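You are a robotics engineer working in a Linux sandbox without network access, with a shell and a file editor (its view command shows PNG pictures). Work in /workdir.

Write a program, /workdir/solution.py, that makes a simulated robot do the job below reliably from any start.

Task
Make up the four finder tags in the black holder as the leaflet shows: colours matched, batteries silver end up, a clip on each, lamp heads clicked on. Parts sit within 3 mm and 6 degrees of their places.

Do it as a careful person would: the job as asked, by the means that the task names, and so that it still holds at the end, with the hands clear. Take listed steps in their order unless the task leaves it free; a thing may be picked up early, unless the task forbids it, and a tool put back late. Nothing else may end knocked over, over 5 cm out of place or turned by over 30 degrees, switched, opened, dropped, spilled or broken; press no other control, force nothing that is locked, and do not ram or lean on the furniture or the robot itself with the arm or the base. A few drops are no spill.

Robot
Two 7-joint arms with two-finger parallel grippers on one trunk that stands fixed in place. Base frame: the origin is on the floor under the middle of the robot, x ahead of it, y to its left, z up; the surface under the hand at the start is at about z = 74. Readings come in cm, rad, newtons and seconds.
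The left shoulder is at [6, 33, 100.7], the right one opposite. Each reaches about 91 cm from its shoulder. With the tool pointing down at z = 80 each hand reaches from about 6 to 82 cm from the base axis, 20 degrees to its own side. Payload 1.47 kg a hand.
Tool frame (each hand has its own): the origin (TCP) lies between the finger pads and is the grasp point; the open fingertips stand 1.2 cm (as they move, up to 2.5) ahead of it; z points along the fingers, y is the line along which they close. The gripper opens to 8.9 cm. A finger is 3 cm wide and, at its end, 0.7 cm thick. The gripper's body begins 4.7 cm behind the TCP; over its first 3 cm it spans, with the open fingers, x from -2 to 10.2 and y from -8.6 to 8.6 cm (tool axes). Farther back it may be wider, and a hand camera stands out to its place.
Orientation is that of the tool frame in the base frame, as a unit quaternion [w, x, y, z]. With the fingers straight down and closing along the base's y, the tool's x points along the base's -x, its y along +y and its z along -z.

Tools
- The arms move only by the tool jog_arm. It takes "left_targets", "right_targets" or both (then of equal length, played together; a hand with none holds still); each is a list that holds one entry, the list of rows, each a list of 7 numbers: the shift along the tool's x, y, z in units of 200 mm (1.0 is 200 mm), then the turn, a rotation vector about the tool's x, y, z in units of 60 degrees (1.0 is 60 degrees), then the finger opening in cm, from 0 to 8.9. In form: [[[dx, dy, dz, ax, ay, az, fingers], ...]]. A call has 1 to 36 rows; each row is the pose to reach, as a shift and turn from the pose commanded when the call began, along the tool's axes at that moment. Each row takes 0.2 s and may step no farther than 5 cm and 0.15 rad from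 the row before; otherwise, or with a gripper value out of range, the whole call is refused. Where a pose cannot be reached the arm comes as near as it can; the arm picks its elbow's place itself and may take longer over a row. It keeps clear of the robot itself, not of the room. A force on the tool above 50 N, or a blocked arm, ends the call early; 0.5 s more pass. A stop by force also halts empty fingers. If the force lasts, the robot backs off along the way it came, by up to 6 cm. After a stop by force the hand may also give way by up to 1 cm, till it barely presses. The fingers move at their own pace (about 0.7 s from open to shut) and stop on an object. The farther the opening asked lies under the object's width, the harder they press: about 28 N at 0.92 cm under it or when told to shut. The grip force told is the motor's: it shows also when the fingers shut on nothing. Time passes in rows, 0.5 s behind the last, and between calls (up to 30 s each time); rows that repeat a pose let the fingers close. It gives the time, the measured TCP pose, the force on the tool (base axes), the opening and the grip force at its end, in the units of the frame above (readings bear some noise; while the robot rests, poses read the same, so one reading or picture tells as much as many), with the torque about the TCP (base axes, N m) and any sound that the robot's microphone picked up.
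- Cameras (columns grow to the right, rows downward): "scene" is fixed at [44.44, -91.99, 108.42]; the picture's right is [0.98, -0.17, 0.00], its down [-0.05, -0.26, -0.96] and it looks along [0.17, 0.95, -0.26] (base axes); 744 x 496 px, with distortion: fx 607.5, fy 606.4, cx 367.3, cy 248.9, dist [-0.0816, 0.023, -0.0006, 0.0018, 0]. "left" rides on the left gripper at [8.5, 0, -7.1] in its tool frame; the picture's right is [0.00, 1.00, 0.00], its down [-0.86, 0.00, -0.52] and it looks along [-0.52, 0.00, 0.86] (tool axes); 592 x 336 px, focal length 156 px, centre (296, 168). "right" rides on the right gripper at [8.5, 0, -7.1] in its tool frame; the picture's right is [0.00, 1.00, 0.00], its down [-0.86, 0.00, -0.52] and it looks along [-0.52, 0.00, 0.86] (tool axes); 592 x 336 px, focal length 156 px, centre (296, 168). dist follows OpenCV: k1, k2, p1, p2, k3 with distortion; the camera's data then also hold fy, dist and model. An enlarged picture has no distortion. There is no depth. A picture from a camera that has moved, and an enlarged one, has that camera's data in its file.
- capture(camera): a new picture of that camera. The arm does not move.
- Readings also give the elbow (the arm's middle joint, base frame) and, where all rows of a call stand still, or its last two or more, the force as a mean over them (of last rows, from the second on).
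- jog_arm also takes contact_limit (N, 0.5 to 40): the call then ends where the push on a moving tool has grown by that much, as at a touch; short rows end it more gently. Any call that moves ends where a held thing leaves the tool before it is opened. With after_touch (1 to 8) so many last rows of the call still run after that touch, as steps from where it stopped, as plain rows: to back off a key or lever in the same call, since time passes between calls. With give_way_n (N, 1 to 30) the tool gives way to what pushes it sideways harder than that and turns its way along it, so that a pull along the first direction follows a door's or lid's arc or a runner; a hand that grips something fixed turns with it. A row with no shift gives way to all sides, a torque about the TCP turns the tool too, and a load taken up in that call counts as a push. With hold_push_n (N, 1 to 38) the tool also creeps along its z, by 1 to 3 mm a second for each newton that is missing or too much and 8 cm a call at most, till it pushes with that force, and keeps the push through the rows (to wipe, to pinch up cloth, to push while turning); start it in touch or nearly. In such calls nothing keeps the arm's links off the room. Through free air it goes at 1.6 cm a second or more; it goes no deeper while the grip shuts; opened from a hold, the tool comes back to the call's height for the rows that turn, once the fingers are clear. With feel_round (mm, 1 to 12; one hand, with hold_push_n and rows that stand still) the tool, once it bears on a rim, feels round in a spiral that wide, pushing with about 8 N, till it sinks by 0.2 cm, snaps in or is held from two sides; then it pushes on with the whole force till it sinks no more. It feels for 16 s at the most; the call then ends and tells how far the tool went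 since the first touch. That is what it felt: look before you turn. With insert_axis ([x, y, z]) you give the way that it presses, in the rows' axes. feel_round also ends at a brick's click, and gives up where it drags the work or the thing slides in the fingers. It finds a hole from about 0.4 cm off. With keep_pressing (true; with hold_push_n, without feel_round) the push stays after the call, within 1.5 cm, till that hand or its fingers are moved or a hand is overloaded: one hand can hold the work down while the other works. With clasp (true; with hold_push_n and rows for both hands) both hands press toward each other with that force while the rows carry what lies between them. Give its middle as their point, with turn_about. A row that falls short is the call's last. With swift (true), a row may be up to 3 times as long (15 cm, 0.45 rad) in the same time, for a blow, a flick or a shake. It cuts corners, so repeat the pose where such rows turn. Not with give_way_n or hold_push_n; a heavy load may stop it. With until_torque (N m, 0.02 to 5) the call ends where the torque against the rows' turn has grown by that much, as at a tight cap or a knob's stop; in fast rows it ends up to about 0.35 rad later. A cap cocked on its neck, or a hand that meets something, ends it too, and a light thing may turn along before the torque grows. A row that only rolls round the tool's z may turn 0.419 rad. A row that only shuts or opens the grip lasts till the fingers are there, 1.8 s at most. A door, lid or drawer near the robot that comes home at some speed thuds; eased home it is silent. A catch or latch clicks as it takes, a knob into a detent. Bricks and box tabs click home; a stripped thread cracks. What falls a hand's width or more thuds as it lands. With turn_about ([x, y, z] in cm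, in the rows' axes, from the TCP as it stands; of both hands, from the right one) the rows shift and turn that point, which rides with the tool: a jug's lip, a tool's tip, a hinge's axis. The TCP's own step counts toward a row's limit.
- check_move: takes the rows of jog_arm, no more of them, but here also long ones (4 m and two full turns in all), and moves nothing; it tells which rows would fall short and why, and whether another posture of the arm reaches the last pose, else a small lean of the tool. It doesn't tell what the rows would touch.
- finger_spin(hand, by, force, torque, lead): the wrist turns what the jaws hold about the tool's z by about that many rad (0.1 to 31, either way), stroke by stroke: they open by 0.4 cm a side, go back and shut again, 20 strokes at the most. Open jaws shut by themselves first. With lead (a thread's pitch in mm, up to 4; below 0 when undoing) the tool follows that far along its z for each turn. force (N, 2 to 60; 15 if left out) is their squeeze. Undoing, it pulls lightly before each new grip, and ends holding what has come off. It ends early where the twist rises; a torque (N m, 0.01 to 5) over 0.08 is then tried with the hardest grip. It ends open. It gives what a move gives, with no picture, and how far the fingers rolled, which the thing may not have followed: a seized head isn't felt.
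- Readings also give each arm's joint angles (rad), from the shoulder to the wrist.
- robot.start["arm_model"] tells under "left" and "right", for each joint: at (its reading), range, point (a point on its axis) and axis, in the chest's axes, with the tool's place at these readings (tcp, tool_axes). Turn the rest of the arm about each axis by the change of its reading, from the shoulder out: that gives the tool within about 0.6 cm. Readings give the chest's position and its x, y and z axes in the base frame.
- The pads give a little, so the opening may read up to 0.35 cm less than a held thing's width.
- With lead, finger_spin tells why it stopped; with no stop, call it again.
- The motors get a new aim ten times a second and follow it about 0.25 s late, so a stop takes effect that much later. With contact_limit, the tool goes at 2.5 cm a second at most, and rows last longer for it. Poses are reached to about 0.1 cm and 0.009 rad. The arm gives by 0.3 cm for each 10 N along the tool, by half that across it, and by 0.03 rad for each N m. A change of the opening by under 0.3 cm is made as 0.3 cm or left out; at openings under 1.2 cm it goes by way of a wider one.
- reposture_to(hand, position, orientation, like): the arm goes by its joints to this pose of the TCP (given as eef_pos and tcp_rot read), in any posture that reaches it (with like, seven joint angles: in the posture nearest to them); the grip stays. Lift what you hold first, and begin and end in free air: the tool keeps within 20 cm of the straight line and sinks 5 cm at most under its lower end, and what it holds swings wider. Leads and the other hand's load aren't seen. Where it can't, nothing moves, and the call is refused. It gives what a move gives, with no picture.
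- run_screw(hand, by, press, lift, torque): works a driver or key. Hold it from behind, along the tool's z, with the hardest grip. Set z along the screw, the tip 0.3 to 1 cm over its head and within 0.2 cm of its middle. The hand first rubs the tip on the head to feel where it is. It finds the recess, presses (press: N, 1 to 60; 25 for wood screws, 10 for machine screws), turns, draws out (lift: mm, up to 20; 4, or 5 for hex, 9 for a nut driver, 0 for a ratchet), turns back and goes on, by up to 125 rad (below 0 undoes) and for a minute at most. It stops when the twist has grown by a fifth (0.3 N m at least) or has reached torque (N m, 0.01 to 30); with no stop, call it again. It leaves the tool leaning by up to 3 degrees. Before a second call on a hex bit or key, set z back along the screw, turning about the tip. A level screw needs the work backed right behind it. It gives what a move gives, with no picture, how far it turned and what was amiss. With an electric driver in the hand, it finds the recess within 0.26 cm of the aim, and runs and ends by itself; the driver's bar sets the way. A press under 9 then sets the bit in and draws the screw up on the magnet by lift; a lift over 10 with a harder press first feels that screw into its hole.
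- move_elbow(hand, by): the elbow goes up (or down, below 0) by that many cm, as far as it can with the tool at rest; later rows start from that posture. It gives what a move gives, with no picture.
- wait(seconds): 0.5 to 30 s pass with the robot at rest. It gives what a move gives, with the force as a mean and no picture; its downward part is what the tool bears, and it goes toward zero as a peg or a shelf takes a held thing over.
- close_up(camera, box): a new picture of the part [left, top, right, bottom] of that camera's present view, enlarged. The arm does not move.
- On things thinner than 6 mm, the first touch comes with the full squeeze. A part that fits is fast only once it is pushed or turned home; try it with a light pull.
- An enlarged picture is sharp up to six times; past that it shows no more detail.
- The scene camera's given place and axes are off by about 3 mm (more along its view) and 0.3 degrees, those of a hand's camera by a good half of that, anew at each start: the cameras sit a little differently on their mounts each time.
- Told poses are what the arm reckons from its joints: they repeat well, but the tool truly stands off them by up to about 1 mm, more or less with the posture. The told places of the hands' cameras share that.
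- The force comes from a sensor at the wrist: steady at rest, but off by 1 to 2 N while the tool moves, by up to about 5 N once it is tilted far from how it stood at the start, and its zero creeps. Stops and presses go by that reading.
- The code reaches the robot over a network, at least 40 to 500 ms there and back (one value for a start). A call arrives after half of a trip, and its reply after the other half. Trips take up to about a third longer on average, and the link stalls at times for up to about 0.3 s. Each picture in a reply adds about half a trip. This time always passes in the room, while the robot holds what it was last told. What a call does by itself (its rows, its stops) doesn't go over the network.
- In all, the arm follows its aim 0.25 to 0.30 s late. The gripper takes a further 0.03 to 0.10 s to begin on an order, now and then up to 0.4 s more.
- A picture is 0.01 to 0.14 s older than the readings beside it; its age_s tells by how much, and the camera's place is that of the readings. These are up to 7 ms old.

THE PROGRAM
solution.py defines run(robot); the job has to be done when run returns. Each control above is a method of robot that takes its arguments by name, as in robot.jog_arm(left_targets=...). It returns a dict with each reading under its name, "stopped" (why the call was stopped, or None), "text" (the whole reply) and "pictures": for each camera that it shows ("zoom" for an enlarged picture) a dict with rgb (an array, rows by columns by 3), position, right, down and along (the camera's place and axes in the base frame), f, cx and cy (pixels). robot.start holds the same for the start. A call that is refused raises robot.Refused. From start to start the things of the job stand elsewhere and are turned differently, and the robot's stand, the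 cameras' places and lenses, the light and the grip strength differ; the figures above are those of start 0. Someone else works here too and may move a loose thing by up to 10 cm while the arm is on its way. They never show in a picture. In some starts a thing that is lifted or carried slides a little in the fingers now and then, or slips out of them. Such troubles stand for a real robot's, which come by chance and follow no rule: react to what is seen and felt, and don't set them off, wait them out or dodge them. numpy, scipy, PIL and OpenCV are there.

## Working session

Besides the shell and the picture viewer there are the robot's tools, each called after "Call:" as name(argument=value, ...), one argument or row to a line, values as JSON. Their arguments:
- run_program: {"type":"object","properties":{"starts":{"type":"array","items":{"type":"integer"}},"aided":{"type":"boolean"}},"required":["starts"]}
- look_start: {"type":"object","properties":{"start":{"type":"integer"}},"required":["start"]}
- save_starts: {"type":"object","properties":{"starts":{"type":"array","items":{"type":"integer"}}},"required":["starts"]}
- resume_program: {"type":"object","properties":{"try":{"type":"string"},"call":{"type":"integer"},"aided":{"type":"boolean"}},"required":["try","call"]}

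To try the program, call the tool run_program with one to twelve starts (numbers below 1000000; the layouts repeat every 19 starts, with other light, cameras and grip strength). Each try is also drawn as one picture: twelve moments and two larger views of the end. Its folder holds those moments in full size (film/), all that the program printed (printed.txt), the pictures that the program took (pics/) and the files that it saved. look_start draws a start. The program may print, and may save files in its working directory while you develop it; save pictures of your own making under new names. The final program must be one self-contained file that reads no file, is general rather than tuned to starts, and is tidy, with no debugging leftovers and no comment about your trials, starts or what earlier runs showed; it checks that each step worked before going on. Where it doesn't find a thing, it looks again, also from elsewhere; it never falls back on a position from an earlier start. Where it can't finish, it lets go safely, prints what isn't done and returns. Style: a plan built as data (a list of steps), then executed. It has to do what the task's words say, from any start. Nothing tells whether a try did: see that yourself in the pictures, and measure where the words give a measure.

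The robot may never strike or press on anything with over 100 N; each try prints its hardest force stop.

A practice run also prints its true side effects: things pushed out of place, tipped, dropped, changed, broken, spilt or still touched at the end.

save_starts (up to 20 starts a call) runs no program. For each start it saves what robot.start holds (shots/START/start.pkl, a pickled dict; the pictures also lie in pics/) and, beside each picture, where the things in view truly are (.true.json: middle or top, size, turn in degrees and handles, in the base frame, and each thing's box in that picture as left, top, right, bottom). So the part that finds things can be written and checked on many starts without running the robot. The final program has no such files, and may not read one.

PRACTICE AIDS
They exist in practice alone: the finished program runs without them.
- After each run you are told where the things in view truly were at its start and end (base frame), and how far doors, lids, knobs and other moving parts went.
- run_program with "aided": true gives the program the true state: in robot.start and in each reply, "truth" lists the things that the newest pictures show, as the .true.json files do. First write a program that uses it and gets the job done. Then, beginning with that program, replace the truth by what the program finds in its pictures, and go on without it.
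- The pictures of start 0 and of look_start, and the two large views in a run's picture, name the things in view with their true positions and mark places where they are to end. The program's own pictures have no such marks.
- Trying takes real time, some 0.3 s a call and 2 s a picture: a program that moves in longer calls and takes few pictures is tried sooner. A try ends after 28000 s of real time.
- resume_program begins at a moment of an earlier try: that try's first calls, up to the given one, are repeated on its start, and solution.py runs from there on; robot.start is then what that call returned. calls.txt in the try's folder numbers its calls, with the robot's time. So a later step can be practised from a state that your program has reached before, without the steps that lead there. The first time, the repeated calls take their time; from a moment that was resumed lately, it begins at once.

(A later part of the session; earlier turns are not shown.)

```bash
cd /workdir && cat src/i_job.py; sed -n 1,10p runs/034_start157/calls.txt | cut -c1-200
```

```text
# ---------------------------------------------------------------- the job

EASY, HARD, DEAREST = 5.0, 9.0, 22.0
MOST_TWIST = 3.5 * DEG
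MOST_ASIDES, ROUNDS = 7, 24
Step = namedtuple("Step", "action kind colour patient", defaults=(None, None, True))


class Later(Exception):
    """A step is best left till others have made room."""


class Hopeless(Exception):
    """Trying a step again will not help."""


class Job(Hands):
    """The steps of the job.  An action does the next thing that its step needs, and tells whether it is done."""

    # ---- choosing what to take, and how

    def loose(self, kind, colour):
        """The parts that would do for a tag; the table is searched till there is one."""
        for shift in SURVEY_SHIFTS + (None,):
            parts = [part for part in self.parts if part.shape is kind.shape and part.at is not None
                     and not part.tag and part.colour in (None, colour)]
            if parts:
                return parts
            if shift:
                self.survey(shift)
        raise Hopeless(f"no {kind.name} for the {colour} tag is to be seen")

    def choose(self, kind, colour, patient):
        """The next move for a step, and whether it fits the part or only puts one aside."""
        goal = self.release_pose(kind, colour)
        parts = sorted(self.loose(kind, colour), key=lambda part: gap(part.at, goal)[0] - 100 * part.sure)
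        best, options = None, {}
        for part in parts:
            options[part] = self.options(part, breadth=900 if patient else 4000)
            best = self.fitting(part, options[part], goal, best.cost if best else DEAREST) or best
            if best and best.cost < EASY:
                return best, True
        note("  not easy", best and best.cost, [len(o) and round(float(o[0].cost), 1) for o in options.values()])  #dev
        if patient:
            raise Later()
        aside = None
        for part in parts:
            limit = aside.cost if aside else best.cost - 4 if best else DEAREST
            move = self.aside(part, options[part], limit, anyhow=not best)
            if move and (not best or self.cost_after(move, goal) < best.cost - 2):
                aside = move
        cost = (aside or best).cost if aside or best else DEAREST
        if cost > HARD:
            aside = self.clear_round(parts, goal, cost - 3) or self.push_free(parts, cost - HARD) or aside
        if not (aside or best):
            for part in parts:
                part.doubted = True
            raise Trouble(f"there is no way to take a {kind.name} for the {colour} tag")
        return (aside, False) if aside else (best, True)

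    def fitting(self, part, options, goal, limit):
        """The best move by which a part is fitted straight away."""
        exact = [move for move in options if not move.grip.rough]
        return best_move(exact, spun(part.shape, goal), self.terrain_round(part, goal), limit)

    def aside(self, part, options, limit, anyhow=False):
        """The best move that lays a part down handily.

        If anyhow, it may also be let go early, turned only part of the way, or just taken to where there is room.
        """
        if not options or part.asides >= MOST_ASIDES:
            return None
        ways = [(None, 0.05, 0)]
        if anyhow:
            ways += [(None, 0.8, 3), ([resting(part.shape, -part.at[2, :3])], 0.05, 6 + 3 * part.asides)]
            ways += [(RESTS[CLIP][:5], height, 4 + 3 * height) for height in (0.8, 1.6) if part.shape is CLIP]
        best = None
        for rests, height, extra in ways:
            move = best_move(options, self.free_places(part, rests, height), self.terrain(part), limit - extra)
            if move:
                best, limit = move, move.cost + extra
        return best

    def cost_after(self, move, goal):
        """What it will cost to bring a part to its goal once a move has put it aside."""
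        part = move.part
        index = best_setting(move.arm, move.grip.part, move.grip.width, move.goals, self.terrain(part))[1]
        laid = Thing(part.name, part.shape, part.colour, move.goals[index])
        then = self.fitting(part, self.options(laid, part), goal, DEAREST)
        return then.cost if then else DEAREST

    def neighbours(self, point, radius):
        """The loose parts round a point, the nearest first."""
        distances = {part: np.linalg.norm((part.middle - point)[:2]) for part in self.parts
                     if part.at is not None and not part.tag and part.shape is not BATTERY}
        return sorted((part for part in distances if distances[part] < radius), key=distances.get)

    def clear_round(self, parts, goal, limit):
        """A move that takes away a loose part, if one of these could then be had for less than limit."""
        for part in parts:
            near = [other for other in self.neighbours(part.middle, 8) if other is not part]
            freed = self.options(part, *near) if near else []
            if self.fitting(part, freed, goal, limit) or self.aside(part, freed, limit):
                for other in near:
                    move = self.aside(other, self.options(other), limit)
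                    if move:
                        return move
        return None

    def push_free(self, parts, limit):
        """A push that brings one of these parts into the open, if it costs less than limit."""
        pushes = [best_push(part, self.things(part), self.ground, self.arm_costs())
                  for part in parts if part.asides < MOST_ASIDES]
        return min((push for push in pushes if push and push.cost < limit), key=lambda push: push.cost, default=None)

    def clear_hole(self, colour, patient):
        """A move that takes away a clip or a head which a tag in this hole would box in."""
        tags = {other: Thing("tag", TAG_ROOM, at=self.holder.at @ pose(HOLE_PLACES[other] * EY))
                for other in COLOURS if other == colour or self.fitted(BARRELS, other)}
        barrels = [part for part in self.parts if part.shape is BARREL]
        for part in self.neighbours(tags[colour].middle, 8):
            if part.shape is not BARREL:
                terrain = Terrain(self.ground, self.things(part, *barrels) + list(tags.values()))
                later = self.aside(part, self.options(part, terrain=terrain), DEAREST)
                cost = later.cost if later else DEAREST
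                note("  near the hole", part.name, cost)  #dev
                move = self.aside(part, self.options(part), cost - 1.5) if cost > EASY else None
                if move:
                    return move
                if not later and patient:
                    raise Later()
        return None

    # ---- checking

    def verify(self, part, view=None):
        """See that a fitted part sits as it should, and mend what can be mended in place."""
        kind, colour = KINDS[part.shape], part.tag
        base, place = self.seat(kind, colour)
        part.at = home = base.at @ place
        part.sure, others = False, self.things(part)

        def is_home(quality, at):
            off = (at - home)[:3, 3] if kind is CLIPS else apply(at, part.shape.middle) - part.middle
            note("verify", part.name, quality, off, self.twist(at) / DEG if kind is CLIPS else "")  #dev
            return quality > 0.42 and np.hypot(*off[:2]) < 0.45 and abs(off[2]) < (0.9 if kind is BATTERIES else 0.45)

        def is_twisted(at):
            return kind is CLIPS and abs(self.twist(at)) > MOST_TWIST

        def measure(views, heights):
            starts = [shifted(home, up * EZ) for up in heights]
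            quality, at = best_fit(part, views, starts, (0.15, 0.15, 0.2, 0.03, 0.03, 0.2), 0.2, others)
            return find_tail(part, views, at, others) if kind is CLIPS else (quality, at, True)

        quality, at, plain = measure([view or self.arm.view(box_round(part.middle, part.shape.radius + 1))], [0])
        if not (is_home(quality, at) and plain) or is_twisted(at):
            views = self.close_views(part.middle, part.shape.radius + 2, part, slants=(40, 30, 50, 15))
            quality, at, _ = measure(views, np.arange(0, kind.mouth + 0.8, 0.35))
            if not is_home(quality, at):
                fault = f"the {kind.name} does not sit in the {colour} tag"
                if any(other.clicked for other in self.parts if other.tag == colour):
                    raise Hopeless(fault)
                cocked = pin_down(part, views, part.middle, part.points[:, 2].min() - 0.3, others)
                quality, at = max((quality, at), cocked, key=lambda item: item[0])
                for other in self.parts:
                    if other is part or (kind is BARRELS and other.tag == colour):
                        self.lose(other)
                if quality > 0.45:
                    part.at, part.sure = at, True
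                raise Trouble(fault)
        part.at = self.upright(at) if kind is BARRELS else at
        part.sure = part.clicked if kind is HEADS else not is_twisted(at)
        if not part.sure:
            part.mends += 1
            if part.mends > 6:
                raise Hopeless(f"the {kind.name} of the {colour} tag can't be set right")
            (self.click if kind is HEADS else self.straighten)(part)

    # ---- after trouble

    def recover(self):
        """Free the hand, and learn how things lie now."""
        if self.load:
            self.free_hand()
        if self.holder.doubted:
            self.holder.doubted = self.ground.charted = False
            self.survey()
        for part in self.parts:
            doubted, part.doubted = part.doubted and part.at is not None, False
            if doubted and part.tag:
                self.verify(part)
            elif doubted:
                self.inspect(part)
        self.find_lost()

    def free_hand(self):
        arm, (part, at, width) = self.arm, self.load
        arm.follow([arm.tool] * 2)
        if part.tag:
            self.let_go()
        elif self.holds():
            arm.go(shifted(arm.tool, 3 * EZ), pace=0.5, loosely=True)
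            self.put_aside(self.free_places(part))
        else:
            fell, kind, self.load = arm.tool @ at, KINDS[part.shape], None
            arm.set_fingers(width + 0.8)
            arm.go(shifted(arm.tool, 4 * EZ), loosely=True)
            part.last_seen = fell[:3, 3]
            for colour in [part.colour] if part.colour else COLOURS:
                if self.ready(kind, colour) and not self.fitted(kind, colour) \
                        and np.linalg.norm((fell - self.release_pose(kind, colour))[:2, 3]) < 1.5:
                    part.tag = colour
                    self.verify(part)

    # ---- the actions

    def look_round(self, step):
        if self.holder.at is None:
            self.arm = None
            for arm in self.arms:
                self.park(arm)
            self.find_holder()
            self.ground = Ground(self.holder)
        self.survey()
        return True

    def ready(self, kind, colour):
        """Whether a tag is ready for a part: a head shuts it for good, so all else must be there first."""
        before = {BARREL: [], HEAD: [BARRELS, BATTERIES, CLIPS]}.get(kind.shape, [BARRELS])
        return self.holder.at is not None and all(self.fitted(other, colour) for other in before)

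    def fit(self, step):
        kind, colour = step.kind, step.colour
        if not self.ready(kind, colour):
            raise Hopeless(f"the {colour} tag is not ready for its {kind.name}")
        part = self.fitted(kind, colour)
        if part:
            self.verify(part)
            return part.sure
        move = self.clear_hole(colour, step.patient) if kind is BARRELS else None
        move, fits = (move, False) if move else self.choose(kind, colour, step.patient)
        if move.part.shape is CLIP and not move.part.sure:
            self.inspect(move.part)
            return False
        if isinstance(move, Push):
            note("PUSH", colour, move.part.name, move.arm.side, move.cost, move.tool, move.shift)  #dev
            self.push(move)
            return False
        note("MOVE", colour, move.part.name, move.arm.side, "fit" if fits else "aside", move.cost, move.tool, "lean", np.degrees(np.arctan2(move.grip.part[0, 2], -move.grip.part[2, 2])), move.slack, "spin", np.degrees(np.arcsin(move.grip.part[1, 0])))  #dev
        self.pick(move)
        if fits:
            self.insert(kind, colour)
        else:
            self.put_aside(move.goals)
        return False

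    def check(self, step):
        """Look at a tag that should be made up as far as a kind of part, and make good what it lacks."""
        kinds = list(KINDS.values())
        kinds = kinds[:kinds.index(step.kind) + 1]
        for kind in kinds:
            if not self.fitted(kind, step.colour):
                self.fit(Step(Job.fit, kind, step.colour, patient=False))
                return False
        shown = [self.fitted(kind, step.colour) for kind in kinds[-2:]]
        clip = self.fitted(CLIPS, step.colour)
        self.look_from(*self.viewpoint(clip.middle, 19.5, (40, 30, 50, 15), clip))
        view = self.arm.view(np.vstack([box_round(part.middle, part.shape.radius + 0.5) for part in shown]))
        for part in shown:
            self.verify(part, view)
            if not part.sure:
                return False
        return True

    def carry_out(self, step):
        troubles = []
        for _ in range(ROUNDS):
            try:
                self.recover()
                if step.action(self, step):
                    return
            except (Later, Hopeless):
                raise
            except Exception as trouble:
                note("TROUBLE", trouble, "" if isinstance(trouble, Trouble) else "BUG " + traceback.format_exc())  #dev
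                troubles.append(str(trouble)[:100])
                if troubles.count(troubles[-1]) > 4:
                    raise Hopeless(troubles[-1]) from trouble
                print(f"{troubles[-1]}; trying again")
        raise Hopeless("a step went wrong too often")

    def withdraw(self):
        """Put down what is still held, and take the hands away from the work."""
            if self.load:
                self.free_hand()
        with contextlib.suppress(Trouble, self.robot.Refused):
            if self.load:
                self.arm.nudge(-30 * EZ, 0.5, contact_limit=4)
                self.let_go()
            if self.arm:
                self.rise()
                self.look_from(*self.viewpoint(self.holder.middle, 38, (25, 12, 38)))

    def report(self):
        lacking = [f"{kind.name} of the {colour} tag" for colour in COLOURS for kind in KINDS.values()
                   if not (self.fitted(kind, colour) and self.fitted(kind, colour).sure)]
        print("Not done: " + ", ".join(lacking) if lacking else "All four tags are made up.")


PLAN = ([Step(Job.look_round)]
        + [Step(Job.fit, kind, colour) for kind in (BARRELS, BATTERIES, CLIPS) for colour in COLOURS]
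        + [Step(Job.check, CLIPS, colour) for colour in COLOURS]
        + [Step(Job.fit, HEADS, colour) for colour in COLOURS]
        + [Step(Job.check, HEADS, colour) for colour in COLOURS])


def execute(job, plan):
    """Carry out the steps in order; one that is put off goes behind the others of its stage."""
    steps = list(plan)
    while steps:
        step = steps.pop(0)
        try:
            job.carry_out(step)
        except Later:
            stage = sum(other.action is step.action and other.kind is step.kind for other in steps)
            steps.insert(stage, step._replace(patient=False))
        except Hopeless as reason:
            note("HOPELESS", reason)  #dev
            print(reason)


def run(robot):
    job = Job(robot)
    DEV['job'] = job  #dev
    try:
        execute(job, PLAN)
    finally:
        job.withdraw()
        job.report()
1 3.1 s reposture_to
2 6.3 s reposture_to
3 10.1 s reposture_to
4 11.8 s jog_arm
5 13.0 s jog_arm
6 13.3 s close_up
7 13.7 s close_up
8 15.6 s jog_arm
9 15.8 s close_up
10 16.4 s capture
```

```bash
cd /workdir && cat src/d_vision.py
```

```text
# ---------------------------------------------------------------- pictures

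PAINTS = ("table", "grey", "dark", "wood") + COLOURS
HUES = {"wood": (0.14, -0.15), "red": (0.82, 0.05), "yellow": (0.11, -0.9), "green": (-0.62, -0.33),
        "blue": (-0.4, 0.6)}
LOOKALIKES = {"grey": {"dark": 0.5}, "dark": {"grey": 0.3}, "silver": {"grey": 1, "dark": 0.6, "table": -0.2}}
USUAL_TINT = np.array([0.03, -0.11])
Fit = namedtuple("Fit", "at support count")


def log_colours(rgb, blur):
    """Red over green, blue over green and brightness, all as logarithms."""
    logs = np.log(cv2.GaussianBlur(rgb.astype(np.float32), (0, 0), blur) + 8)
    return logs[..., 0] - logs[..., 1], logs[..., 2] - logs[..., 1], logs.mean(axis=2)


def paint_values(paint, other):
    """What each paint in a picture says for this one, allowing for shade, sheen and mirroring."""
    values = {"table": -1, paint: 1, **LOOKALIKES.get(paint, {})}
    return np.array([values.get(name, other) for name in PAINTS], np.float32)


def disc(radius, cell):
    return cv2.getStructuringElement(cv2.MORPH_ELLIPSE, (2 * int(round(radius / cell)) + 1,) * 2)


def in_the_way(eye, middle, radius, things):
    """The things that may hide something from an eye."""
    distance = np.linalg.norm(middle - eye)
    line = (middle - eye) / distance
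    offsets = [thing.middle - eye for thing in things]
    return [thing for thing, offset in zip(things, offsets)
            if np.linalg.norm(offset - np.clip(offset @ line, 0, distance) * line) < radius + thing.shape.radius]


def unhidden(eye, points, things):
    distance = np.linalg.norm(points - eye, axis=1)
    rays = (points - eye) / distance[:, None]
    seen = np.ones(len(points), bool)
    for thing in things:
        seen &= thing.shape.hit(apply(inverse(thing.at), eye), rays @ thing.at[:3, :3]) > distance - 0.15
    return seen


class View:
    """A picture from a hand's camera, with the poses of the camera and the tool."""

    def __init__(self, picture, mount, opening, tint):
        axes = np.column_stack([picture[name] for name in ("right", "down", "along")])
        self.tool = pose(picture["position"], Rotation.from_matrix(axes).as_matrix()) @ inverse(MOUNT)
        self.camera = self.tool @ mount
        self.eye = self.camera[:3, 3]
        self.rgb, self.focal = picture["rgb"], picture["f"]
        self.centre = np.array([picture["cx"], picture["cy"]]) - 0.5
        self.size = np.array(self.rgb.shape[1::-1])
        self.opening, self.tint = opening, tint
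        self.hand = Thing("hand", hand_shape(round(opening, 1)), at=self.tool)
        self.layers = {}

    def project(self, points):
        local = (np.asarray(points) - self.eye) @ self.camera[:3, :3]
        depth = np.maximum(local[..., 2:], 0.3)
        return local[..., :2] / depth * self.focal + self.centre, depth[..., 0]

    def shows(self, pixels, border=3):
        return np.all((pixels > border) & (pixels < self.size - 1 - border), axis=-1)

    def scale(self, point):
        """Pixels to the cm at a point."""
        return self.focal / float(self.project(point)[1])

    def cover(self, thing, grow=0):
        """The pixels that a thing covers."""
        mask = np.zeros(self.rgb.shape[:2], np.uint8)
        for solid in thing.shape.solids:
            pixels, depth = self.project(apply(thing.at, solid.corners()))
            if depth.min() > 0.3:
                cv2.fillConvexPoly(mask, cv2.convexHull(np.round(pixels).astype(np.int32)), 1)
        return cv2.dilate(mask, np.ones((2 * grow + 1,) * 2, np.uint8)) > 0

    def blind(self):
        return self.cover(self.hand, grow=2)

    def tint_at(self, points):
        """The commonest bright colour at these points of the table."""
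        pixels = self.project(points)[0]
        x, y = pixels[self.shows(pixels)].astype(int).T
        red, blue, level = (layer[y, x] for layer in log_colours(self.rgb, 2.0))
        colours = np.column_stack([red, blue])[level > np.log(80)]
        tint = np.median(colours, axis=0) if len(colours) else USUAL_TINT
        for radius in (0.1, 0.06, 0.04):
            near = colours[np.linalg.norm(colours - tint, axis=1) < radius]
            tint = np.median(near, axis=0) if len(near) else tint
        return tint

    def paints(self):
        """The paint of each pixel, as an index into PAINTS."""
        red, blue, level = log_colours(self.rgb, 0.6 + self.focal / 700)
        red, blue = red - self.tint[0], blue - self.tint[1]
        bare = level[(np.hypot(red, blue) < 0.04) & (level > np.log(70))]
        shade = level - (np.percentile(bare, 70) if len(bare) > 2000 else np.log(150))
        paints = np.where(blue - 0.4 * red > 0.045, PAINTS.index("grey"), PAINTS.index("table"))
        paints[shade < np.where(paints == PAINTS.index("grey"), -0.55, -0.9)] = PAINTS.index("dark")
        best = np.zeros_like(red)
        for name, hue in HUES.items():
            strength = np.hypot(*hue)
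            along = (red * hue[0] + blue * hue[1]) / strength
            match = along / (np.hypot(red, blue) + 1e-6)
            found = (along > 0.5 * strength) & (match > 0.85) & (match > best)
            if name == "wood":
                found &= shade > -1.1
            paints[found], best[found] = PAINTS.index(name), match[found]
        return paints.astype(np.uint8)

    def evidence(self, paint, known=()):
        """For each pixel: 1 where it has this paint, -1 on the bare table, near 0 on other things."""
        image = paint_values(paint, -0.25)[self.paints]
        for thing in known:
            own = [paint_values(thing.paint(name), 0).argmax() for name, _ in thing.shape.probes]
            if np.any(paint_values(paint, 0)[own] > 0):
                grow = int(0.1 * min(self.scale(thing.middle), 100)) + 1
                image[self.cover(thing, grow) & np.isin(self.paints, own)] = -0.1
        image[self.blind] = 0
        return image

    def plan(self, image, corner, cell, counts):
        """An image laid onto a level grid that begins at a corner; rows run along y."""
        lens = np.array([[self.focal, 0, self.centre[0]], [0, self.focal, self.centre[1]], [0, 0, 1]])
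        matrix = lens @ self.camera[:3, :3].T @ np.column_stack([cell * EX, cell * EY, corner - self.eye])
        return cv2.warpPerspective(image, matrix, tuple(map(int, counts[:2])),
                                   flags=cv2.INTER_LINEAR | cv2.WARP_INVERSE_MAP)

    def layer(self, level):
        """Brightness and colour, blurred for edges of a given coarseness, and the grain of their slopes."""
        if level not in self.layers:
            r, g, b = cv2.split(cv2.GaussianBlur(self.rgb.astype(np.float32), (0, 0), 0.7 * 2 ** level))
            layer = np.dstack([(r + g + b) / 3, 1.2 * (r - g), 1.2 * (b - (r + g) / 2)])
            step = 2 ** level
            grain = np.median(np.linalg.norm(layer[::4, step:] - layer[::4, :-step], axis=2))
            self.layers[level] = layer, grain
        return self.layers[level]

    def edges_near(self, pixels, normals, doubt):
        """Offsets along the normals at which edges lie, and how clear each one is (0 to 1)."""
        level = int(np.clip(np.log2(doubt / 2.5), 0, 2))
        layer, grain = self.layer(level)
        step = 0.5 * 2 ** level
        count = int(2.5 * doubt / step) + 5
        offsets = np.arange(-count, count + 1) * step
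        profile = 0
        for aside in (-3, 0, 3):
            spots = pixels[:, None] + offsets[:, None] * normals[:, None] \
                + aside * step * (normals[:, ::-1] * (1, -1))[:, None]
            profile = profile + cv2.remap(layer, spots.astype(np.float32), None, cv2.INTER_CUBIC,
                                          borderMode=cv2.BORDER_REPLICATE) / 3
        slope = np.linalg.norm(profile[:, 2:] - profile[:, :-2], axis=2)
        a, b, c = slope[:, :-2], slope[:, 1:-1], slope[:, 2:]
        clear = np.clip((b - 1.5 * grain) / (3 * grain + 4), 0, 1) * ((b > a) & (b >= c))
        return offsets[2:-2] + np.clip(0.5 * (a - c) / np.minimum(a - 2 * b + c, -1e-6), -1, 1) * step, clear


# ---------------------------------------------------------------- fitting a shape to edges

def edge_equations(view, shape, at, base, pivot, hiders, doubt):
    """How the shape's edges move in a picture with its pose, and where edges lie near them."""
    placed = base @ at
    points, directions = shape.edges(apply(inverse(placed), view.eye))
    points, directions = apply(placed, points), directions @ placed[:3, :3].T
    pixels, depth = view.project(points)
    seen = view.shows(pixels) & unhidden(view.eye, points, hiders)
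    if seen.sum() < 4:
        return None
    points, directions, pixels, depth = points[seen], directions[seen], pixels[seen], depth[seen]
    along = view.project(points + 0.01 * directions)[0] - pixels
    normals = unit(along[:, ::-1] * (1, -1))
    outward = np.sum(normals * (pixels - view.centre), axis=1) / view.focal
    slope = np.column_stack([normals, -outward]) * (view.focal / depth)[:, None]
    pull = slope @ view.camera[:3, :3].T @ base[:3, :3]
    jacobian = np.hstack([pull, np.cross(apply(inverse(base), points) - pivot, pull)])
    share = np.minimum(np.linalg.norm(along, axis=1) * 100 * shape.spacing / 4, 1)
    return (jacobian, slope[:, :2], share) + view.edges_near(pixels, normals, doubt)


def fit(shapes, views, start, spread, reach, others, held=False, pivot=None):
    """Move a shape (one for each view) from start till its edges lie on those in the pictures.

    The pose is in the tool's frame if held.  spread is how far it is expected to be off start,
    along and about that frame's axes; reach is how far edges are looked for at first.
    The hand and the others may hide it; with others None nothing does.
    """
    bases = [view.tool if held else np.eye(4) for view in views]
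    middle = apply(start, shapes[0].middle)
    pivot = middle if pivot is None else pivot
    hiders = [[] if others is None else
              in_the_way(view.eye, apply(base, middle), shapes[0].radius + reach, others) + [view.hand]
              for view, base in zip(views, bases)]
    scales = [view.scale(apply(base, middle)) for view, base in zip(views, bases)]
    slack = 0.04 if len(views) > 1 and not held else 1e-4
    prior = 1 / np.r_[spread, np.full(2 * len(views), slack)] ** 2
    state, at, support, count = np.zeros(len(prior)), start, 0.0, 0.0
    rounds = int(np.log(max(reach * max(scales) / 1.2, 1)) / np.log(1.6)) + 3
    for k in range(rounds):
        blocks = []
        for i, view in enumerate(views):
            doubt = max(reach * scales[i] / 1.6 ** k, 1.2)
            found = edge_equations(view, shapes[i], at, bases[i], pivot + state[:3], hiders[i], doubt)
            if found:
                jacobian = np.zeros((len(found[0]), len(state)))
                jacobian[:, :6], jacobian[:, 6 + 2 * i:8 + 2 * i] = found[:2]
                blocks.append((jacobian, doubt) + found[2:])
        if not blocks:
            return Fit(start, 0.0, 0.0)
        linear = np.r_[state[:6], np.zeros(len(state) - 6)]
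        for _ in range(4):
            normal, right, support, count = np.diag(prior), -prior * linear, 0.0, 0.0
            for jacobian, doubt, share, offsets, clear in blocks:
                misses = offsets - (jacobian @ (state - linear))[:, None]
                votes = clear * np.exp(-0.5 * (misses / doubt) ** 2)
                best = np.arange(len(votes)), votes.argmax(axis=1)
                weight = share * votes[best] / (1 + (misses[best] / (0.6 * doubt)) ** 2) / doubt ** 2
                normal = normal + jacobian.T @ (jacobian * weight[:, None])
                right = right + jacobian.T @ (weight * offsets[best])
                support, count = support + share @ votes[best], count + share.sum()
            state = linear + np.linalg.solve(normal, right)
        at = shifted(turned_about(start, pivot, state[3:6]), state[:3])
    return Fit(at, support / count, count)


# ---------------------------------------------------------------- searching for a thing

ON_TABLE = (1, 1, 0.08, 0.02, 0.02, 0.5)
ANYHOW = (1, 1, 0.6, 0.4, 0.4, 0.5)
IN_FINGERS = (0.12, 0.05, 0.12, 0.03, 0.05, 0.04)
SLID = (0.4, 0.05, 0.4, 0.06, 0.2, 0.06)
CLEAR_FIT, FAIR_FIT = 0.75, 0.55
FEW_EDGES = 40


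def paint_volume(views, paint, known, corner, cell, counts, ground):
    """The mean evidence for a paint over the views, on a grid (z, y, x); only the table's top counts."""
    total, weight = np.zeros((2, *counts[::-1]), np.float32)
    for view in views:
        image = np.dstack([view.evidence(paint, known), ~view.blind]).astype(np.float32)
        for k in range(counts[2]):
            evidence, seen = cv2.split(view.plan(image, corner + k * cell * EZ, cell, counts))
            total[k] += evidence
            weight[k] += seen
    if ground:
        grid = corner[:2] + cell * np.dstack(np.meshgrid(np.arange(counts[0]), np.arange(counts[1])))
        total[:, ~ground.top[ground.cells(grid)]] = -0.25
    return total / np.maximum(weight, min(len(views), 1.4))


def candidates(thing, views, rests, low, high, cell, known, peaks=1, ground=None):
    """Poses at which the thing's paints fit best: rests, shifted by anything from low to high."""
    shape = thing.shape
    groups = [(thing.paint(name), points, False) for name, points in shape.probes] \
        + [(thing.paint(name), points, True) for name, points in shape.margins]
    cells = [np.round(np.array([apply(rest, points) for rest in rests]) / cell).astype(int) for _, points, _ in groups]
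    first = np.min([c.min(axis=(0, 1)) for c in cells], axis=0)
    last = np.max([c.max(axis=(0, 1)) for c in cells], axis=0)
    span = np.round((high - low) / cell).astype(int) + 1
    volumes = {paint: paint_volume(views, paint, known, low + first * cell, cell, span + last - first, ground)
               for paint in {group[0] for group in groups}}
    inner, outer = (sum(len(points) for _, points, flag in groups if flag == margin) for margin in (False, True))
    windows = [np.lib.stride_tricks.sliding_window_view(
        np.maximum(volumes[paint], 0) * (-0.7 / outer) if margin else volumes[paint] / inner, span[::-1])
        for paint, _, margin in groups]
    found = []
    for i, rest in enumerate(rests):
        scores = sum(window[tuple((c[i] - first).T[::-1])].sum(axis=0) for window, c in zip(windows, cells))
        for _ in range(peaks):
            z, y, x = np.unravel_index(scores.argmax(), scores.shape)
            if scores[z, y, x] < 0.05:
                break
            found.append((float(scores[z, y, x]), shifted(rest, low + cell * np.array([x, y, z]))))
            clear = int(2.5 / cell)
            scores[:, max(y - clear, 0):y + clear, max(x - clear, 0):x + clear] = -1
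    return sorted(found, key=lambda item: -item[0])


def agreement(thing, at, views, known):
    """How well the paints in the pictures fit the thing at a pose (up to 1), and at how many points.

    Pale parts mirror the table, so its paint speaks for them where the table itself can't show.
    """
    inside, outside = [], [0.0]
    itself = Thing(thing.name, thing.shape, at=at)
    for view in views:
        far = itself.middle + 25 * unit(itself.middle - view.eye)
        hiders = in_the_way(view.eye, far, thing.shape.radius + 3, known) + [view.hand]
        for groups, values in ((thing.shape.probes, inside), (thing.shape.margins, outside)):
            for name, points in groups:
                points = apply(at, points)
                pixels = view.project(points)[0]
                seen = view.shows(pixels) & unhidden(view.eye, points, hiders)
                x, y = np.round(pixels[seen]).astype(int).T
                paints, beyond = view.paints[y, x], points[seen] + 25 * unit(points[seen] - view.eye)
                said = paint_values(thing.paint(name), 0)[paints]
                if values is outside:
                    said = said[unhidden(view.eye, beyond, [itself] + hiders)] == 1
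                elif name in ("grey", "silver"):
                    said[(paints == PAINTS.index("table")) & ~unhidden(view.eye, beyond, hiders)] = 0.7
                values += list(said)
    return (np.sum(inside) / (len(inside) + 4) - 0.7 * np.mean(outside)), len(inside)


def shape_gap(shape, a, b):
    """Distance and angle between two poses of a shape, given its symmetry."""
    turned = angle_between(a[:3, 2], b[:3, 2]) if shape in ROUND else gap(a, b)[1]
    return np.linalg.norm(apply(a, shape.middle) - apply(b, shape.middle)), turned


def same_pose(shape, a, b, distance, angle):
    return bool(np.all(np.less(shape_gap(shape, a, b), (distance, angle))))


def judge(thing, views, start, spread, reach, known):
    """Fit a thing from start; returns the quality of the fit (0 to 1) and the pose."""
    found = fit([thing.shape] * len(views), views, start, spread, reach, known)
    paints = agreement(thing, found.at, views, known)[0]
    thing.last = (found.support, paints, found.count)  #dev
    return float(np.sqrt(found.support * found.count / (found.count + 3) * max(paints, 0))), found.at


def best_fit(thing, views, starts, spread, reach, known):
    """The quality and the pose of the best of the fits from several starts."""
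    return max((judge(thing, views, start, spread, reach, known) for start in starts), key=lambda item: item[0])


def find_tail(clip, views, at, known):
    """A clip's ring fits however it is turned, so its tail is sought all round the ring.

    Returns the quality and the pose of the fit, and whether the tail is plain to see.
    """
    sides = [np.eye(4)] if clip.tag else [np.eye(4), pose(RING_HEIGHT * EZ, turn(EX * np.pi))]
    starts = [at @ side @ pose(rotation=turn(EZ * angle * DEG)) for side in sides for angle in range(0, 360, 12)]
    fits = [fit([TAIL_ALONE] * len(views), views, start, (0.03,) * 3 + (0.06,) * 3, 0.15, known,
                pivot=apply(at, RING_HEIGHT / 2 * EZ)) for start in starts]
    evidence = np.array([found.count * (found.support - 0.45) for found in fits])
    best = evidence.argmax() if evidence.max() > max(evidence[0], 0) + 6 else 0
    note("  tail", best, evidence[0], evidence.max())  #dev
    quality, at = judge(clip, views, fits[best].at if best else at, (0.1,) * 3 + (0.03, 0.03, 0.2), 0.15, known)
    return quality, at, evidence[best] > 14


def fit_closely(thing, view, spread, known):
    """A fit to a hair.  Rims that lie close together mislead a single fit, so it starts from all round."""
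    steps = np.arange(-2, 3) * 0.11
    fits = [fit([thing.shape], [view], shifted(thing.at, shift), spread, 0.07, known)
            for shift in lattice(steps, steps, [0]) if np.linalg.norm(shift) < 0.3]
    return max(fits, key=lambda found: found.support - 0.25 * shape_gap(thing.shape, found.at, thing.at)[0])


def slides(shape, view, held, count=36):
    """The poses that a held part may have slid to between the pads, as far as blurred edges tell."""
    pivot, steps = apply(held, RING_HEIGHT / 2 * EZ if shape is CLIP else shape.middle), np.arange(-11, 12) * 0.1
    layer, grain = view.layer(2)
    slopes = np.stack(np.gradient(layer, axis=(1, 0)), axis=2) * 4
    poses, scores = [], []
    for spin, swing in itertools.product(np.arange(-30, 31, 15) if shape is CLIP else [0], range(-28, 29, 4)):
        at = turned_about(held @ pose(rotation=turn(EZ * spin * DEG)), pivot, EY * swing * DEG)
        placed = view.tool @ at
        points, directions = (column[::2] for column in shape.edges(apply(inverse(placed), view.eye)))
        points, directions = apply(placed, points), directions @ placed[:3, :3].T
        along = view.project(points + 0.01 * directions)[0] - view.project(points)[0]
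        share = np.linalg.norm(along, axis=1) * unhidden(view.eye, points, [view.hand])
        shifts = lattice(steps, [0], steps)
        pixels = view.project(points + (shifts @ view.tool[:3, :3].T)[:, None])[0]
        x, y = np.moveaxis(np.clip(pixels + 0.5, 0, view.size - 1).astype(int), 2, 0)
        across = np.einsum("spkc,pk->spc", slopes[y, x], unit(along[:, ::-1] * (1, -1)))
        clear = np.clip(np.linalg.norm(across, axis=2) / (3 * grain + 6), 0, 1)
        unlikely = 0.04 * np.linalg.norm(shifts, axis=1) + 0.001 * abs(swing)
        scores += list(clear @ share / (share.sum() + 1e-6) - unlikely)
        poses += [(at, shift) for shift in shifts]
    found = []
    for k in np.argsort(scores)[::-1][:1000]:
        at = shifted(*poses[k])
        if len(found) < count and not any(same_pose(shape, at, other, 0.25, 7 * DEG) for other in found):
            found.append(at)
    return found


def fit_held(shape, view, held, known, thorough):
    """Fit a part in the fingers; if thorough, also where it may have slid to."""
    def merit(found):
        return found.support - np.dot(shape_gap(shape, found.at, held), (0.05, 0.1))

    best = fit([shape], [view], held, IN_FINGERS, 0.2, known, held=True)
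    if thorough or best.support < 0.5:
        slid = max((fit([shape], [view], start, SLID, 0.2, known, held=True) for start in slides(shape, view, held)),
                   key=merit)
        best = slid if merit(slid) > best.support + 0.04 else best
    return best


def search(thing, views, rests, low, high, cell, spread, known, tries=6):
    """The quality and the pose of a thing's best fit in a region."""
    best, tried = (0.0, None), []
    for score, at in candidates(thing, views, rests, np.array(low), np.array(high), cell, known):
        if len(tried) == tries or score < 0.4 * best[0]:
            break
        if not any(same_pose(thing.shape, at, other, 1.0, 1.0 / thing.shape.radius) for other in tried):
            tried.append(at)
            result = judge(thing, views, at, spread, cell, known)
            if DEV.get("verbose"): note("     try", score, result[0], np.array(thing.last), result[1])  #dev
            best = max(best, result, key=lambda item: item[0])
    return best


def all_rests(shape, table, step):
    return [shifted(at, table * EZ) for rest in RESTS[shape] for at in headings(shape, rest, step)]


def all_leanings(shape, table):
    """Poses in every orientation, with the lowest point on the table."""
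    heights = np.linspace(-1, 1, 92)[1:-1]
    downs = [np.sqrt(1 - z * z) * heading(2.4 * k) + z * EZ for k, z in enumerate(heights)]
    if shape is not CLIP:
        downs = [(-np.sin(angle), 0, np.cos(angle)) for angle in np.arange(0, 181, 15) * DEG]
    return [shifted(at, table * EZ) for down in downs for at in headings(shape, resting(shape, down), 20 * DEG)]


def pin_down(thing, views, spot, table, known, radius=1.8):
    """The quality and pose of a part near a spot, however it lies."""
    low, high = np.r_[spot[:2] - radius, 0], np.r_[spot[:2] + radius, 0]
    views = [view for view in views if view.shows(view.project(np.r_[spot[:2], table + 1.5])[0], -10)]
    if not views:
        return 0.0, None
    best = search(thing, views, all_rests(thing.shape, table, 15 * DEG), low, high, 0.2, ON_TABLE, known, tries=4)
    if best[0] < CLEAR_FIT:
        quality, at = search(thing, views, all_leanings(thing.shape, table), low, high + 2.7 * EZ, 0.3, ANYHOW, known)
        best = max(best, (quality - 0.03, at), key=lambda item: item[0])
    return best


def spots_of(thing, views, low, high, level, ground, known):
    """Places in a region where a part may lie on a level, the likeliest first."""
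    spots = []
    for _, at in candidates(thing, views, all_rests(thing.shape, level, 30 * DEG),
                            np.r_[low[:2], 0], np.r_[high[:2], 0], 0.35, known, peaks=12, ground=ground):
        spot = apply(at, thing.shape.middle)
        if all(np.linalg.norm((spot - other)[:2]) > 2.2 for other in spots):
            spots.append(spot)
    return spots
```

```bash
cd /workdir && grep -n 'class Ground' -A95 src/*.py | cut -d- -f3- | cut -c1-140 | head -170; ls dev
```

```text
src/f_planner.py:10:class Ground:
    """The table as seen from above: where it is bare, and how high other people's things may stand."""

    def __init__(self, holder):
        self.level = holder.at[2, 3]
        self.corner = holder.at[:3, 3] - (45, 55, 0)
        self.counts, self.charted = (800, 1200), False
        self.top, self.bare = np.zeros((2, *self.counts[::-1]), bool)
        self.clutter = np.zeros(self.counts[::-1], np.float32)

    def cells(self, points):
        index = np.round((points[..., :2] - self.corner[:2]) / CELL).astype(np.int32)
        return np.clip(index[..., 1], 0, self.counts[1] - 1), np.clip(index[..., 0], 0, self.counts[0] - 1)

    def raster(self, things):
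        heights = np.zeros_like(self.clutter)
        for thing in things:
            points = thing.points
            np.maximum.at(heights, self.cells(points), points[:, 2] - self.level)
        return heights

    def room(self, things):
        """For each cell, how far it is from these things and from all that is not bare table."""
        free = self.bare & (self.raster(things) == 0)
        return cv2.distanceTransform(free.astype(np.uint8), cv2.DIST_L2, 5) * CELL

    def chart(self, views, things):
        """Pale clutter may slope up as the leaflet does; any other is taken as a tall box too."""
        seen, bare, pale = (np.zeros_like(self.clutter) for _ in range(3))
        for view in views:
            clear = ~view.blind & ~np.any([view.cover(thing, 1) for thing in things], axis=0)
            for total, image in ((seen, clear), (bare, clear & (view.paints == PAINTS.index("table"))),
                                 (pale, clear & (view.paints == PAINTS.index("grey")))):
                total += view.plan(image.astype(np.float32), self.corner, CELL, self.counts)
        under = cv2.dilate(self.raster(things), disc(0.8, CELL)) > 0
        self.bare = (bare > 0.45 * np.maximum(seen, 1)) | under
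        top = cv2.morphologyEx(self.bare.astype(np.uint8), cv2.MORPH_OPEN, disc(1.5, CELL))
        top = cv2.morphologyEx(top, cv2.MORPH_CLOSE, disc(2.0, CELL))
        labels = cv2.connectedComponents(top)[1]
        self.top = top = labels == labels[self.cells(things[0].middle)]
        self.bare &= top
        boxes = cv2.morphologyEx((~top & (seen > 0.5) & (pale + bare < 0.3 * seen)).astype(np.uint8),
                                 cv2.MORPH_OPEN, disc(1.2, CELL))
        inside = cv2.distanceTransform((~top).astype(np.uint8), cv2.DIST_L2, 5) * CELL
        self.clutter = np.maximum(np.minimum(1.5 * inside, 22), 8.5 * boxes).astype(np.float32)
        self.clutter[:, :np.flatnonzero(top.sum(axis=0) > 200)[0] + 10] = 0
        self.charted = True
        keep_ground(self)  #dev


class Terrain:
    """The heights of all things on the table, widened by several margins."""

    def __init__(self, ground, things):
        self.ground = ground
        heights = ground.raster(things)
        widened = [cv2.dilate(heights, disc(room, CELL)) for room in ROOMS]
        self.layers = [np.where(layer > 0, layer + room, 0.06 + 0.25 * room) for layer, room in zip(widened, ROOMS)]
        self.wide = np.maximum(cv2.dilate(widened[-1], disc(0.8, CELL)), cv2.dilate(ground.clutter, disc(0.5, CELL)))

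    def placed(self, tools, points):
        world = points @ tools[:, :3, :3].transpose(0, 2, 1).astype(np.float32) + tools[:, None, :3, 3]
        return self.ground.cells(world), world[..., 2] - self.ground.level

    def cost(self, tools, points):
        """How cramped it is for points of the tool's frame to come straight down to each tool pose."""
        costs = []
        for k in range(0, len(tools), 100):
            cells, heights = self.placed(tools[k:k + 100], points)
            room = np.sum([np.all(heights > layer[cells], axis=1) for layer in self.layers], axis=0)
            into = np.max(self.ground.clutter[cells] - heights, axis=1)
            costs.append(ROOM_COSTS[room] + np.where(into > 0, 10 + 3 * into, np.clip(into + 1.5, 0, None) ** 2))
        return np.concatenate(costs)

    def lift(self, tools, points, unknown=0):
        """By how much each tool pose must rise to pass well over everything, and over unknown things so high."""
        cells, heights = self.placed(tools, points)
        return np.max(np.maximum(self.wide[cells], unknown) - heights, axis=1) + 1.2


# ---------------------------------------------------------------- grips

Grip = namedtuple("Grip", "part width cost rough", defaults=(False,))
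Kind = namedtuple("Kind", "name shape grips mouth overhang play touch")
Move = namedtuple("Move", "cost arm part tool grip slack goals")
Push = namedtuple("Push", "cost arm part tool shift")
SLACKS = {0.9: 0.0, 0.45: 1.2}
CLIP_LEANS = np.arange(-168, 181, 15)


def grip_at(lean, spin, anchor, across, depth, width):
    """The part's pose in the tool's frame, when its anchor lies between the pads, depth behind the tips.

    At lean 0 the tool points down the part's axis; a positive lean turns the camera toward its top.
    """
    rotation = turn(EZ * spin) @ frame(-EZ, -EX) @ turn(EY * lean)
brief.py
c1.py
c2.py
c3.py
calib.py
checks.py
devhooks.py
e1.py
e2.py
e3.py
e4.py
e5.py
exp_cock.py
exp_peck.py
exp_push.py
exp_track.py
exp_twist.py
lib.py
mont.py
ov.py
ovc.py
pecks.py
show.py
sub.py
t1.py
t10.py
t11.py
t12.py
t13.py
t14.py
t15.py
t16.py
t17.py
t18.py
t2.py
t3.py
t4.py
t5.py
t6.py
t7.py
t8.py
t9.py
xlib.py
```

```bash
cd /workdir && sed -n 1,200p dev/lib.py; cat dev/devhooks.py; cat dev/t11.py | head -60; sed -n 1,12p src/f_planner.py
```

```text
import sys,glob,pickle; sys.path.insert(0,'/workdir')
import build; exec(build.source())
from PIL import Image
def load(run,n):
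    d=pickle.load(open('%s/v%03d.pkl'%(run,n),'rb')); v=View(d['picture'],d['mount'],d['opening'],d['tint']); v.truth=d['truth']; v.side=d['side']; v.state=d.get('state'); v.number=n; return v
PAL=np.array([(200,200,180),(255,255,255),(30,30,30),(150,100,50),(255,0,0),(255,255,0),(0,200,0),(0,0,255)],np.uint8)
def tile(ims,out,cols=3,scale=1.):
    ims=[cv2.resize(i,None,fx=scale,fy=scale,interpolation=cv2.INTER_AREA if scale<1 else cv2.INTER_CUBIC) for i in ims]
    h=max(i.shape[0] for i in ims); w=max(i.shape[1] for i in ims); ims=[np.pad(i,((0,h-i.shape[0]),(0,w-i.shape[1]),(0,0))) for i in ims]
    while len(ims)%cols: ims.append(ims[0]*0)
    Image.fromarray(np.vstack([np.hstack(ims[i:i+cols]) for i in range(0,len(ims),cols)])).save(out)
def overlay(v,things=(),k=2,label=None):
    im=cv2.resize(v.rgb,None,fx=k,fy=k,interpolation=cv2.INTER_CUBIC)
    for t in things:
        if t.at is None: continue
        P,_=t.shape.edges(apply(inverse(t.at),v.eye)); P=apply(t.at,P); uv,_=v.project(P); ok=v.shows(uv)&unhidden(v.eye,P,[v.hand])
        for a in uv[ok]: cv2.circle(im,(int(((a[0]+.5)*k-.5)*8),int(((a[1]+.5)*k-.5)*8)),6,(255,0,255),-1,cv2.LINE_AA,3)
    cv2.putText(im,str(label if label is not None else getattr(v,'number','')),(4,14*k),0,.45*k,(0,255,255),k)
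    return im
NAMES=[('holder',HOLDER,None),('battery rack',RACK,None),('peg board',PEG_BOARD,None)]+[(c+' '+k.name,k.shape,c) for k in (BARRELS,HEADS) for c in COLOURS]+[(k.name,k.shape,None) for k in (BATTERIES,CLIPS) for c in COLOURS]
def world(v):
    T=[Thing(n,s,c,at) for (n,s,c),at in zip(NAMES,v.state['at'])]
    for t,g in zip(T,v.state['tag']): t.tag=g
    L=v.state['load']; ld=None
    if L: ld=T[3+L[0]]; ld.at=v.tool@L[1]; ld.held=L[1]; ld.width=L[2]
    return T,ld


# ---------------------------------------------------------------- development hooks
import pickle, time, os, traceback
DEV = dict(n=0, calls=0, t0=time.time(), truth=None, live=False)
def fmt(a):
    if isinstance(a, np.ndarray):
        if a.shape == (4, 4): return fmt(a[:3, 3]) + 'z' + fmt(a[:3, 2]) + 'x' + fmt(a[:3, 0])
        return '[' + ' '.join('%.3f' % v if abs(v) < 10 else '%.2f' % v for v in a.ravel()) + ']'
    if isinstance(a, (float, np.floating)): return '%.3f' % a
    return str(a)
def note(*a):
    line = ' '.join(fmt(x) for x in a)
    if line.startswith(('TROUBLE', 'HOPELESS')): DEV['troubles'] = DEV.get('troubles', 0) + (1 if line[0] == 'T' else 10)
    if DEV['live']:
        with open('log.txt', 'a') as f: print(line, file=f)
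    elif DEV.get('echo', True): print(line)
def keep(view, picture, arm):
    view.number = DEV['n']; DEV['n'] += 1
    if DEV['live']:
        pickle.dump(dict(picture=picture, mount=arm.mount, opening=arm.opening, tint=arm.tint, side=arm.side, truth=DEV['truth'], state=state()), open('v%03d.pkl' % view.number, 'wb'))
        note('   view', view.number, 'f', int(view.focal))
def state():
    j = DEV.get('job')
    return j and dict(at=[t.at for t in j.fixtures + j.parts], tag=[t.tag for t in j.fixtures + j.parts], extra=[{k: v for k, v in t.__dict__.items() if k not in ('shape', 'at', 'tag')} for t in j.fixtures + j.parts], load=j.load and (j.parts.index(j.load.part), j.load.at, j.load.width))
def restore(robot, n):
    """A job in the state it had at view n of the resumed try."""
    job = Job(robot); DEV['job'] = job; run = '/workdir/runs/' + RESUME
    for k in range(n + 1):
        d = pickle.load(open('%s/v%03d.pkl' % (run, k), 'rb')); arm = job.arms[d['side'] == 'right']
        arm.mount, arm.tint = d['mount'], d['tint']; arm.calibrated = not np.allclose(arm.mount, MOUNT)
    st = d['state']; job.arm = arm
    for t, at, tag in zip(job.fixtures + job.parts, st['at'], st['tag']): t.at, t.tag = at, tag
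    for t, ex in zip(job.fixtures + job.parts, st.get('extra', ())): t.__dict__.update(ex)
    for a in job.arms: a.read(robot.now); a.width = a.opening
    if st['load']: job.load = Load(job.parts[st['load'][0]], *st['load'][1:]); arm.width = job.load.width - SQUEEZE
    job.ground = Ground(job.holder)
    if os.path.exists(run + '/ground.npz'): job.ground.__dict__.update(np.load(run + '/ground.npz')); job.ground.charted = True; keep_ground(job.ground)
    return job
def keep_ground(g):
    if DEV['live']: np.savez_compressed('ground.npz', top=g.top, bare=g.bare, clutter=g.clutter, corner=g.corner)
def held_truth(view, part, at):
    w = view.tool @ at; p = part.shape.points @ w[:3, :3].T + w[:3, 3]; c = apply(w, part.shape.middle)
    ts = [t for t in DEV['truth'] or () if t['name'].endswith(KINDS[part.shape].name)]
    if not ts: return ''
    t = min(ts, key=lambda t: np.linalg.norm(t['centre'] - c))
    return 'true-est(tool) ' + fmt((t['centre'] - c) @ view.tool[:3, :3]) + ' tilt %s vs %.1f' % (t['tilt'], np.degrees(np.arccos(np.clip(w[2, 2], -1, 1))))
class Guard(BaseException): pass
class Logged:
    def __init__(s, robot):
        s.robot = robot; s.start = robot.start; s.Refused = robot.Refused; DEV['live'] = True; DEV['truth'] = robot.start.get('truth')
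        pickle.dump(robot.start, open('start.pkl', 'wb'))
    @classmethod
    def resumed(cls, robot, run):
        s = cls(robot); s.now = robot.start; s.start = pickle.load(open('/workdir/runs/%s/start.pkl' % run, 'rb')); pickle.dump(s.start, open('start.pkl', 'wb')); return s
    def __getattr__(s, name):
        def call(**kw):
            DEV['calls'] += 1
            if DEV['calls'] == 1150 or (DEV.get('troubles', 0) > 9 and not DEV.get('cut')): DEV['cut'] = True; raise Guard()
            r = getattr(s.robot, name)(**kw)
            if r.get('truth'): DEV['truth'] = r['truth']
            if name not in ('capture', 'close_up', 'check_move'):
                h = kw.get('hand') or ('left' if 'left_targets' in kw else 'right')
                rows = kw.get(h + '_targets', [[]])[0]
                extra = [l for l in r['text'].split('\n') if not l.startswith(('left_', 'right_', 'chest', 'time', 'truth', 'left joints', 'right joints'))]
                note('   #%d' % DEV['calls'], name[:3], h[0], len(rows), {k: v for k, v in kw.items() if k not in ('hand', 'position', 'orientation', 'like') and 'targets' not in k} or '', 't', r['time'], r[h + '_eef_pos'], 'w', r[h + '_opening'], 'g', r[h + '_grip_force'], 'F', r[h + '_contact_force'], 'q', np.round(r[h + '_joint angles'], 2).tolist(), r['stopped'] or '', ' | '.join(extra)[:300])
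            return r
        return call
_run = run
def run(robot):
    try: _run(Logged.resumed(robot, globals()['RESUME']) if 'RESUME' in globals() else Logged(robot))
    except Guard: print('cut by the dev guard')
    finally: note('real seconds', time.time() - DEV['t0'], 'cpu', time.process_time())
exec(open('/workdir/dev/lib.py').read())
def offline(run,n):
    global RESUME; RESUME=run
    class R: start=pickle.load(open('/workdir/runs/%s/start.pkl'%run,'rb')); now=start; Refused=Exception
    return restore(R,n)


# ---------------------------------------------------------------- room to move

CELL = 0.1
ROOMS = (0.1, 0.22, 0.4, 0.7)
ROOM_COSTS = np.array([np.inf, 3.0, 1.2, 0.3, 0.0])


class Ground:
    """The table as seen from above: where it is bare, and how high other people's things may stand."""
```

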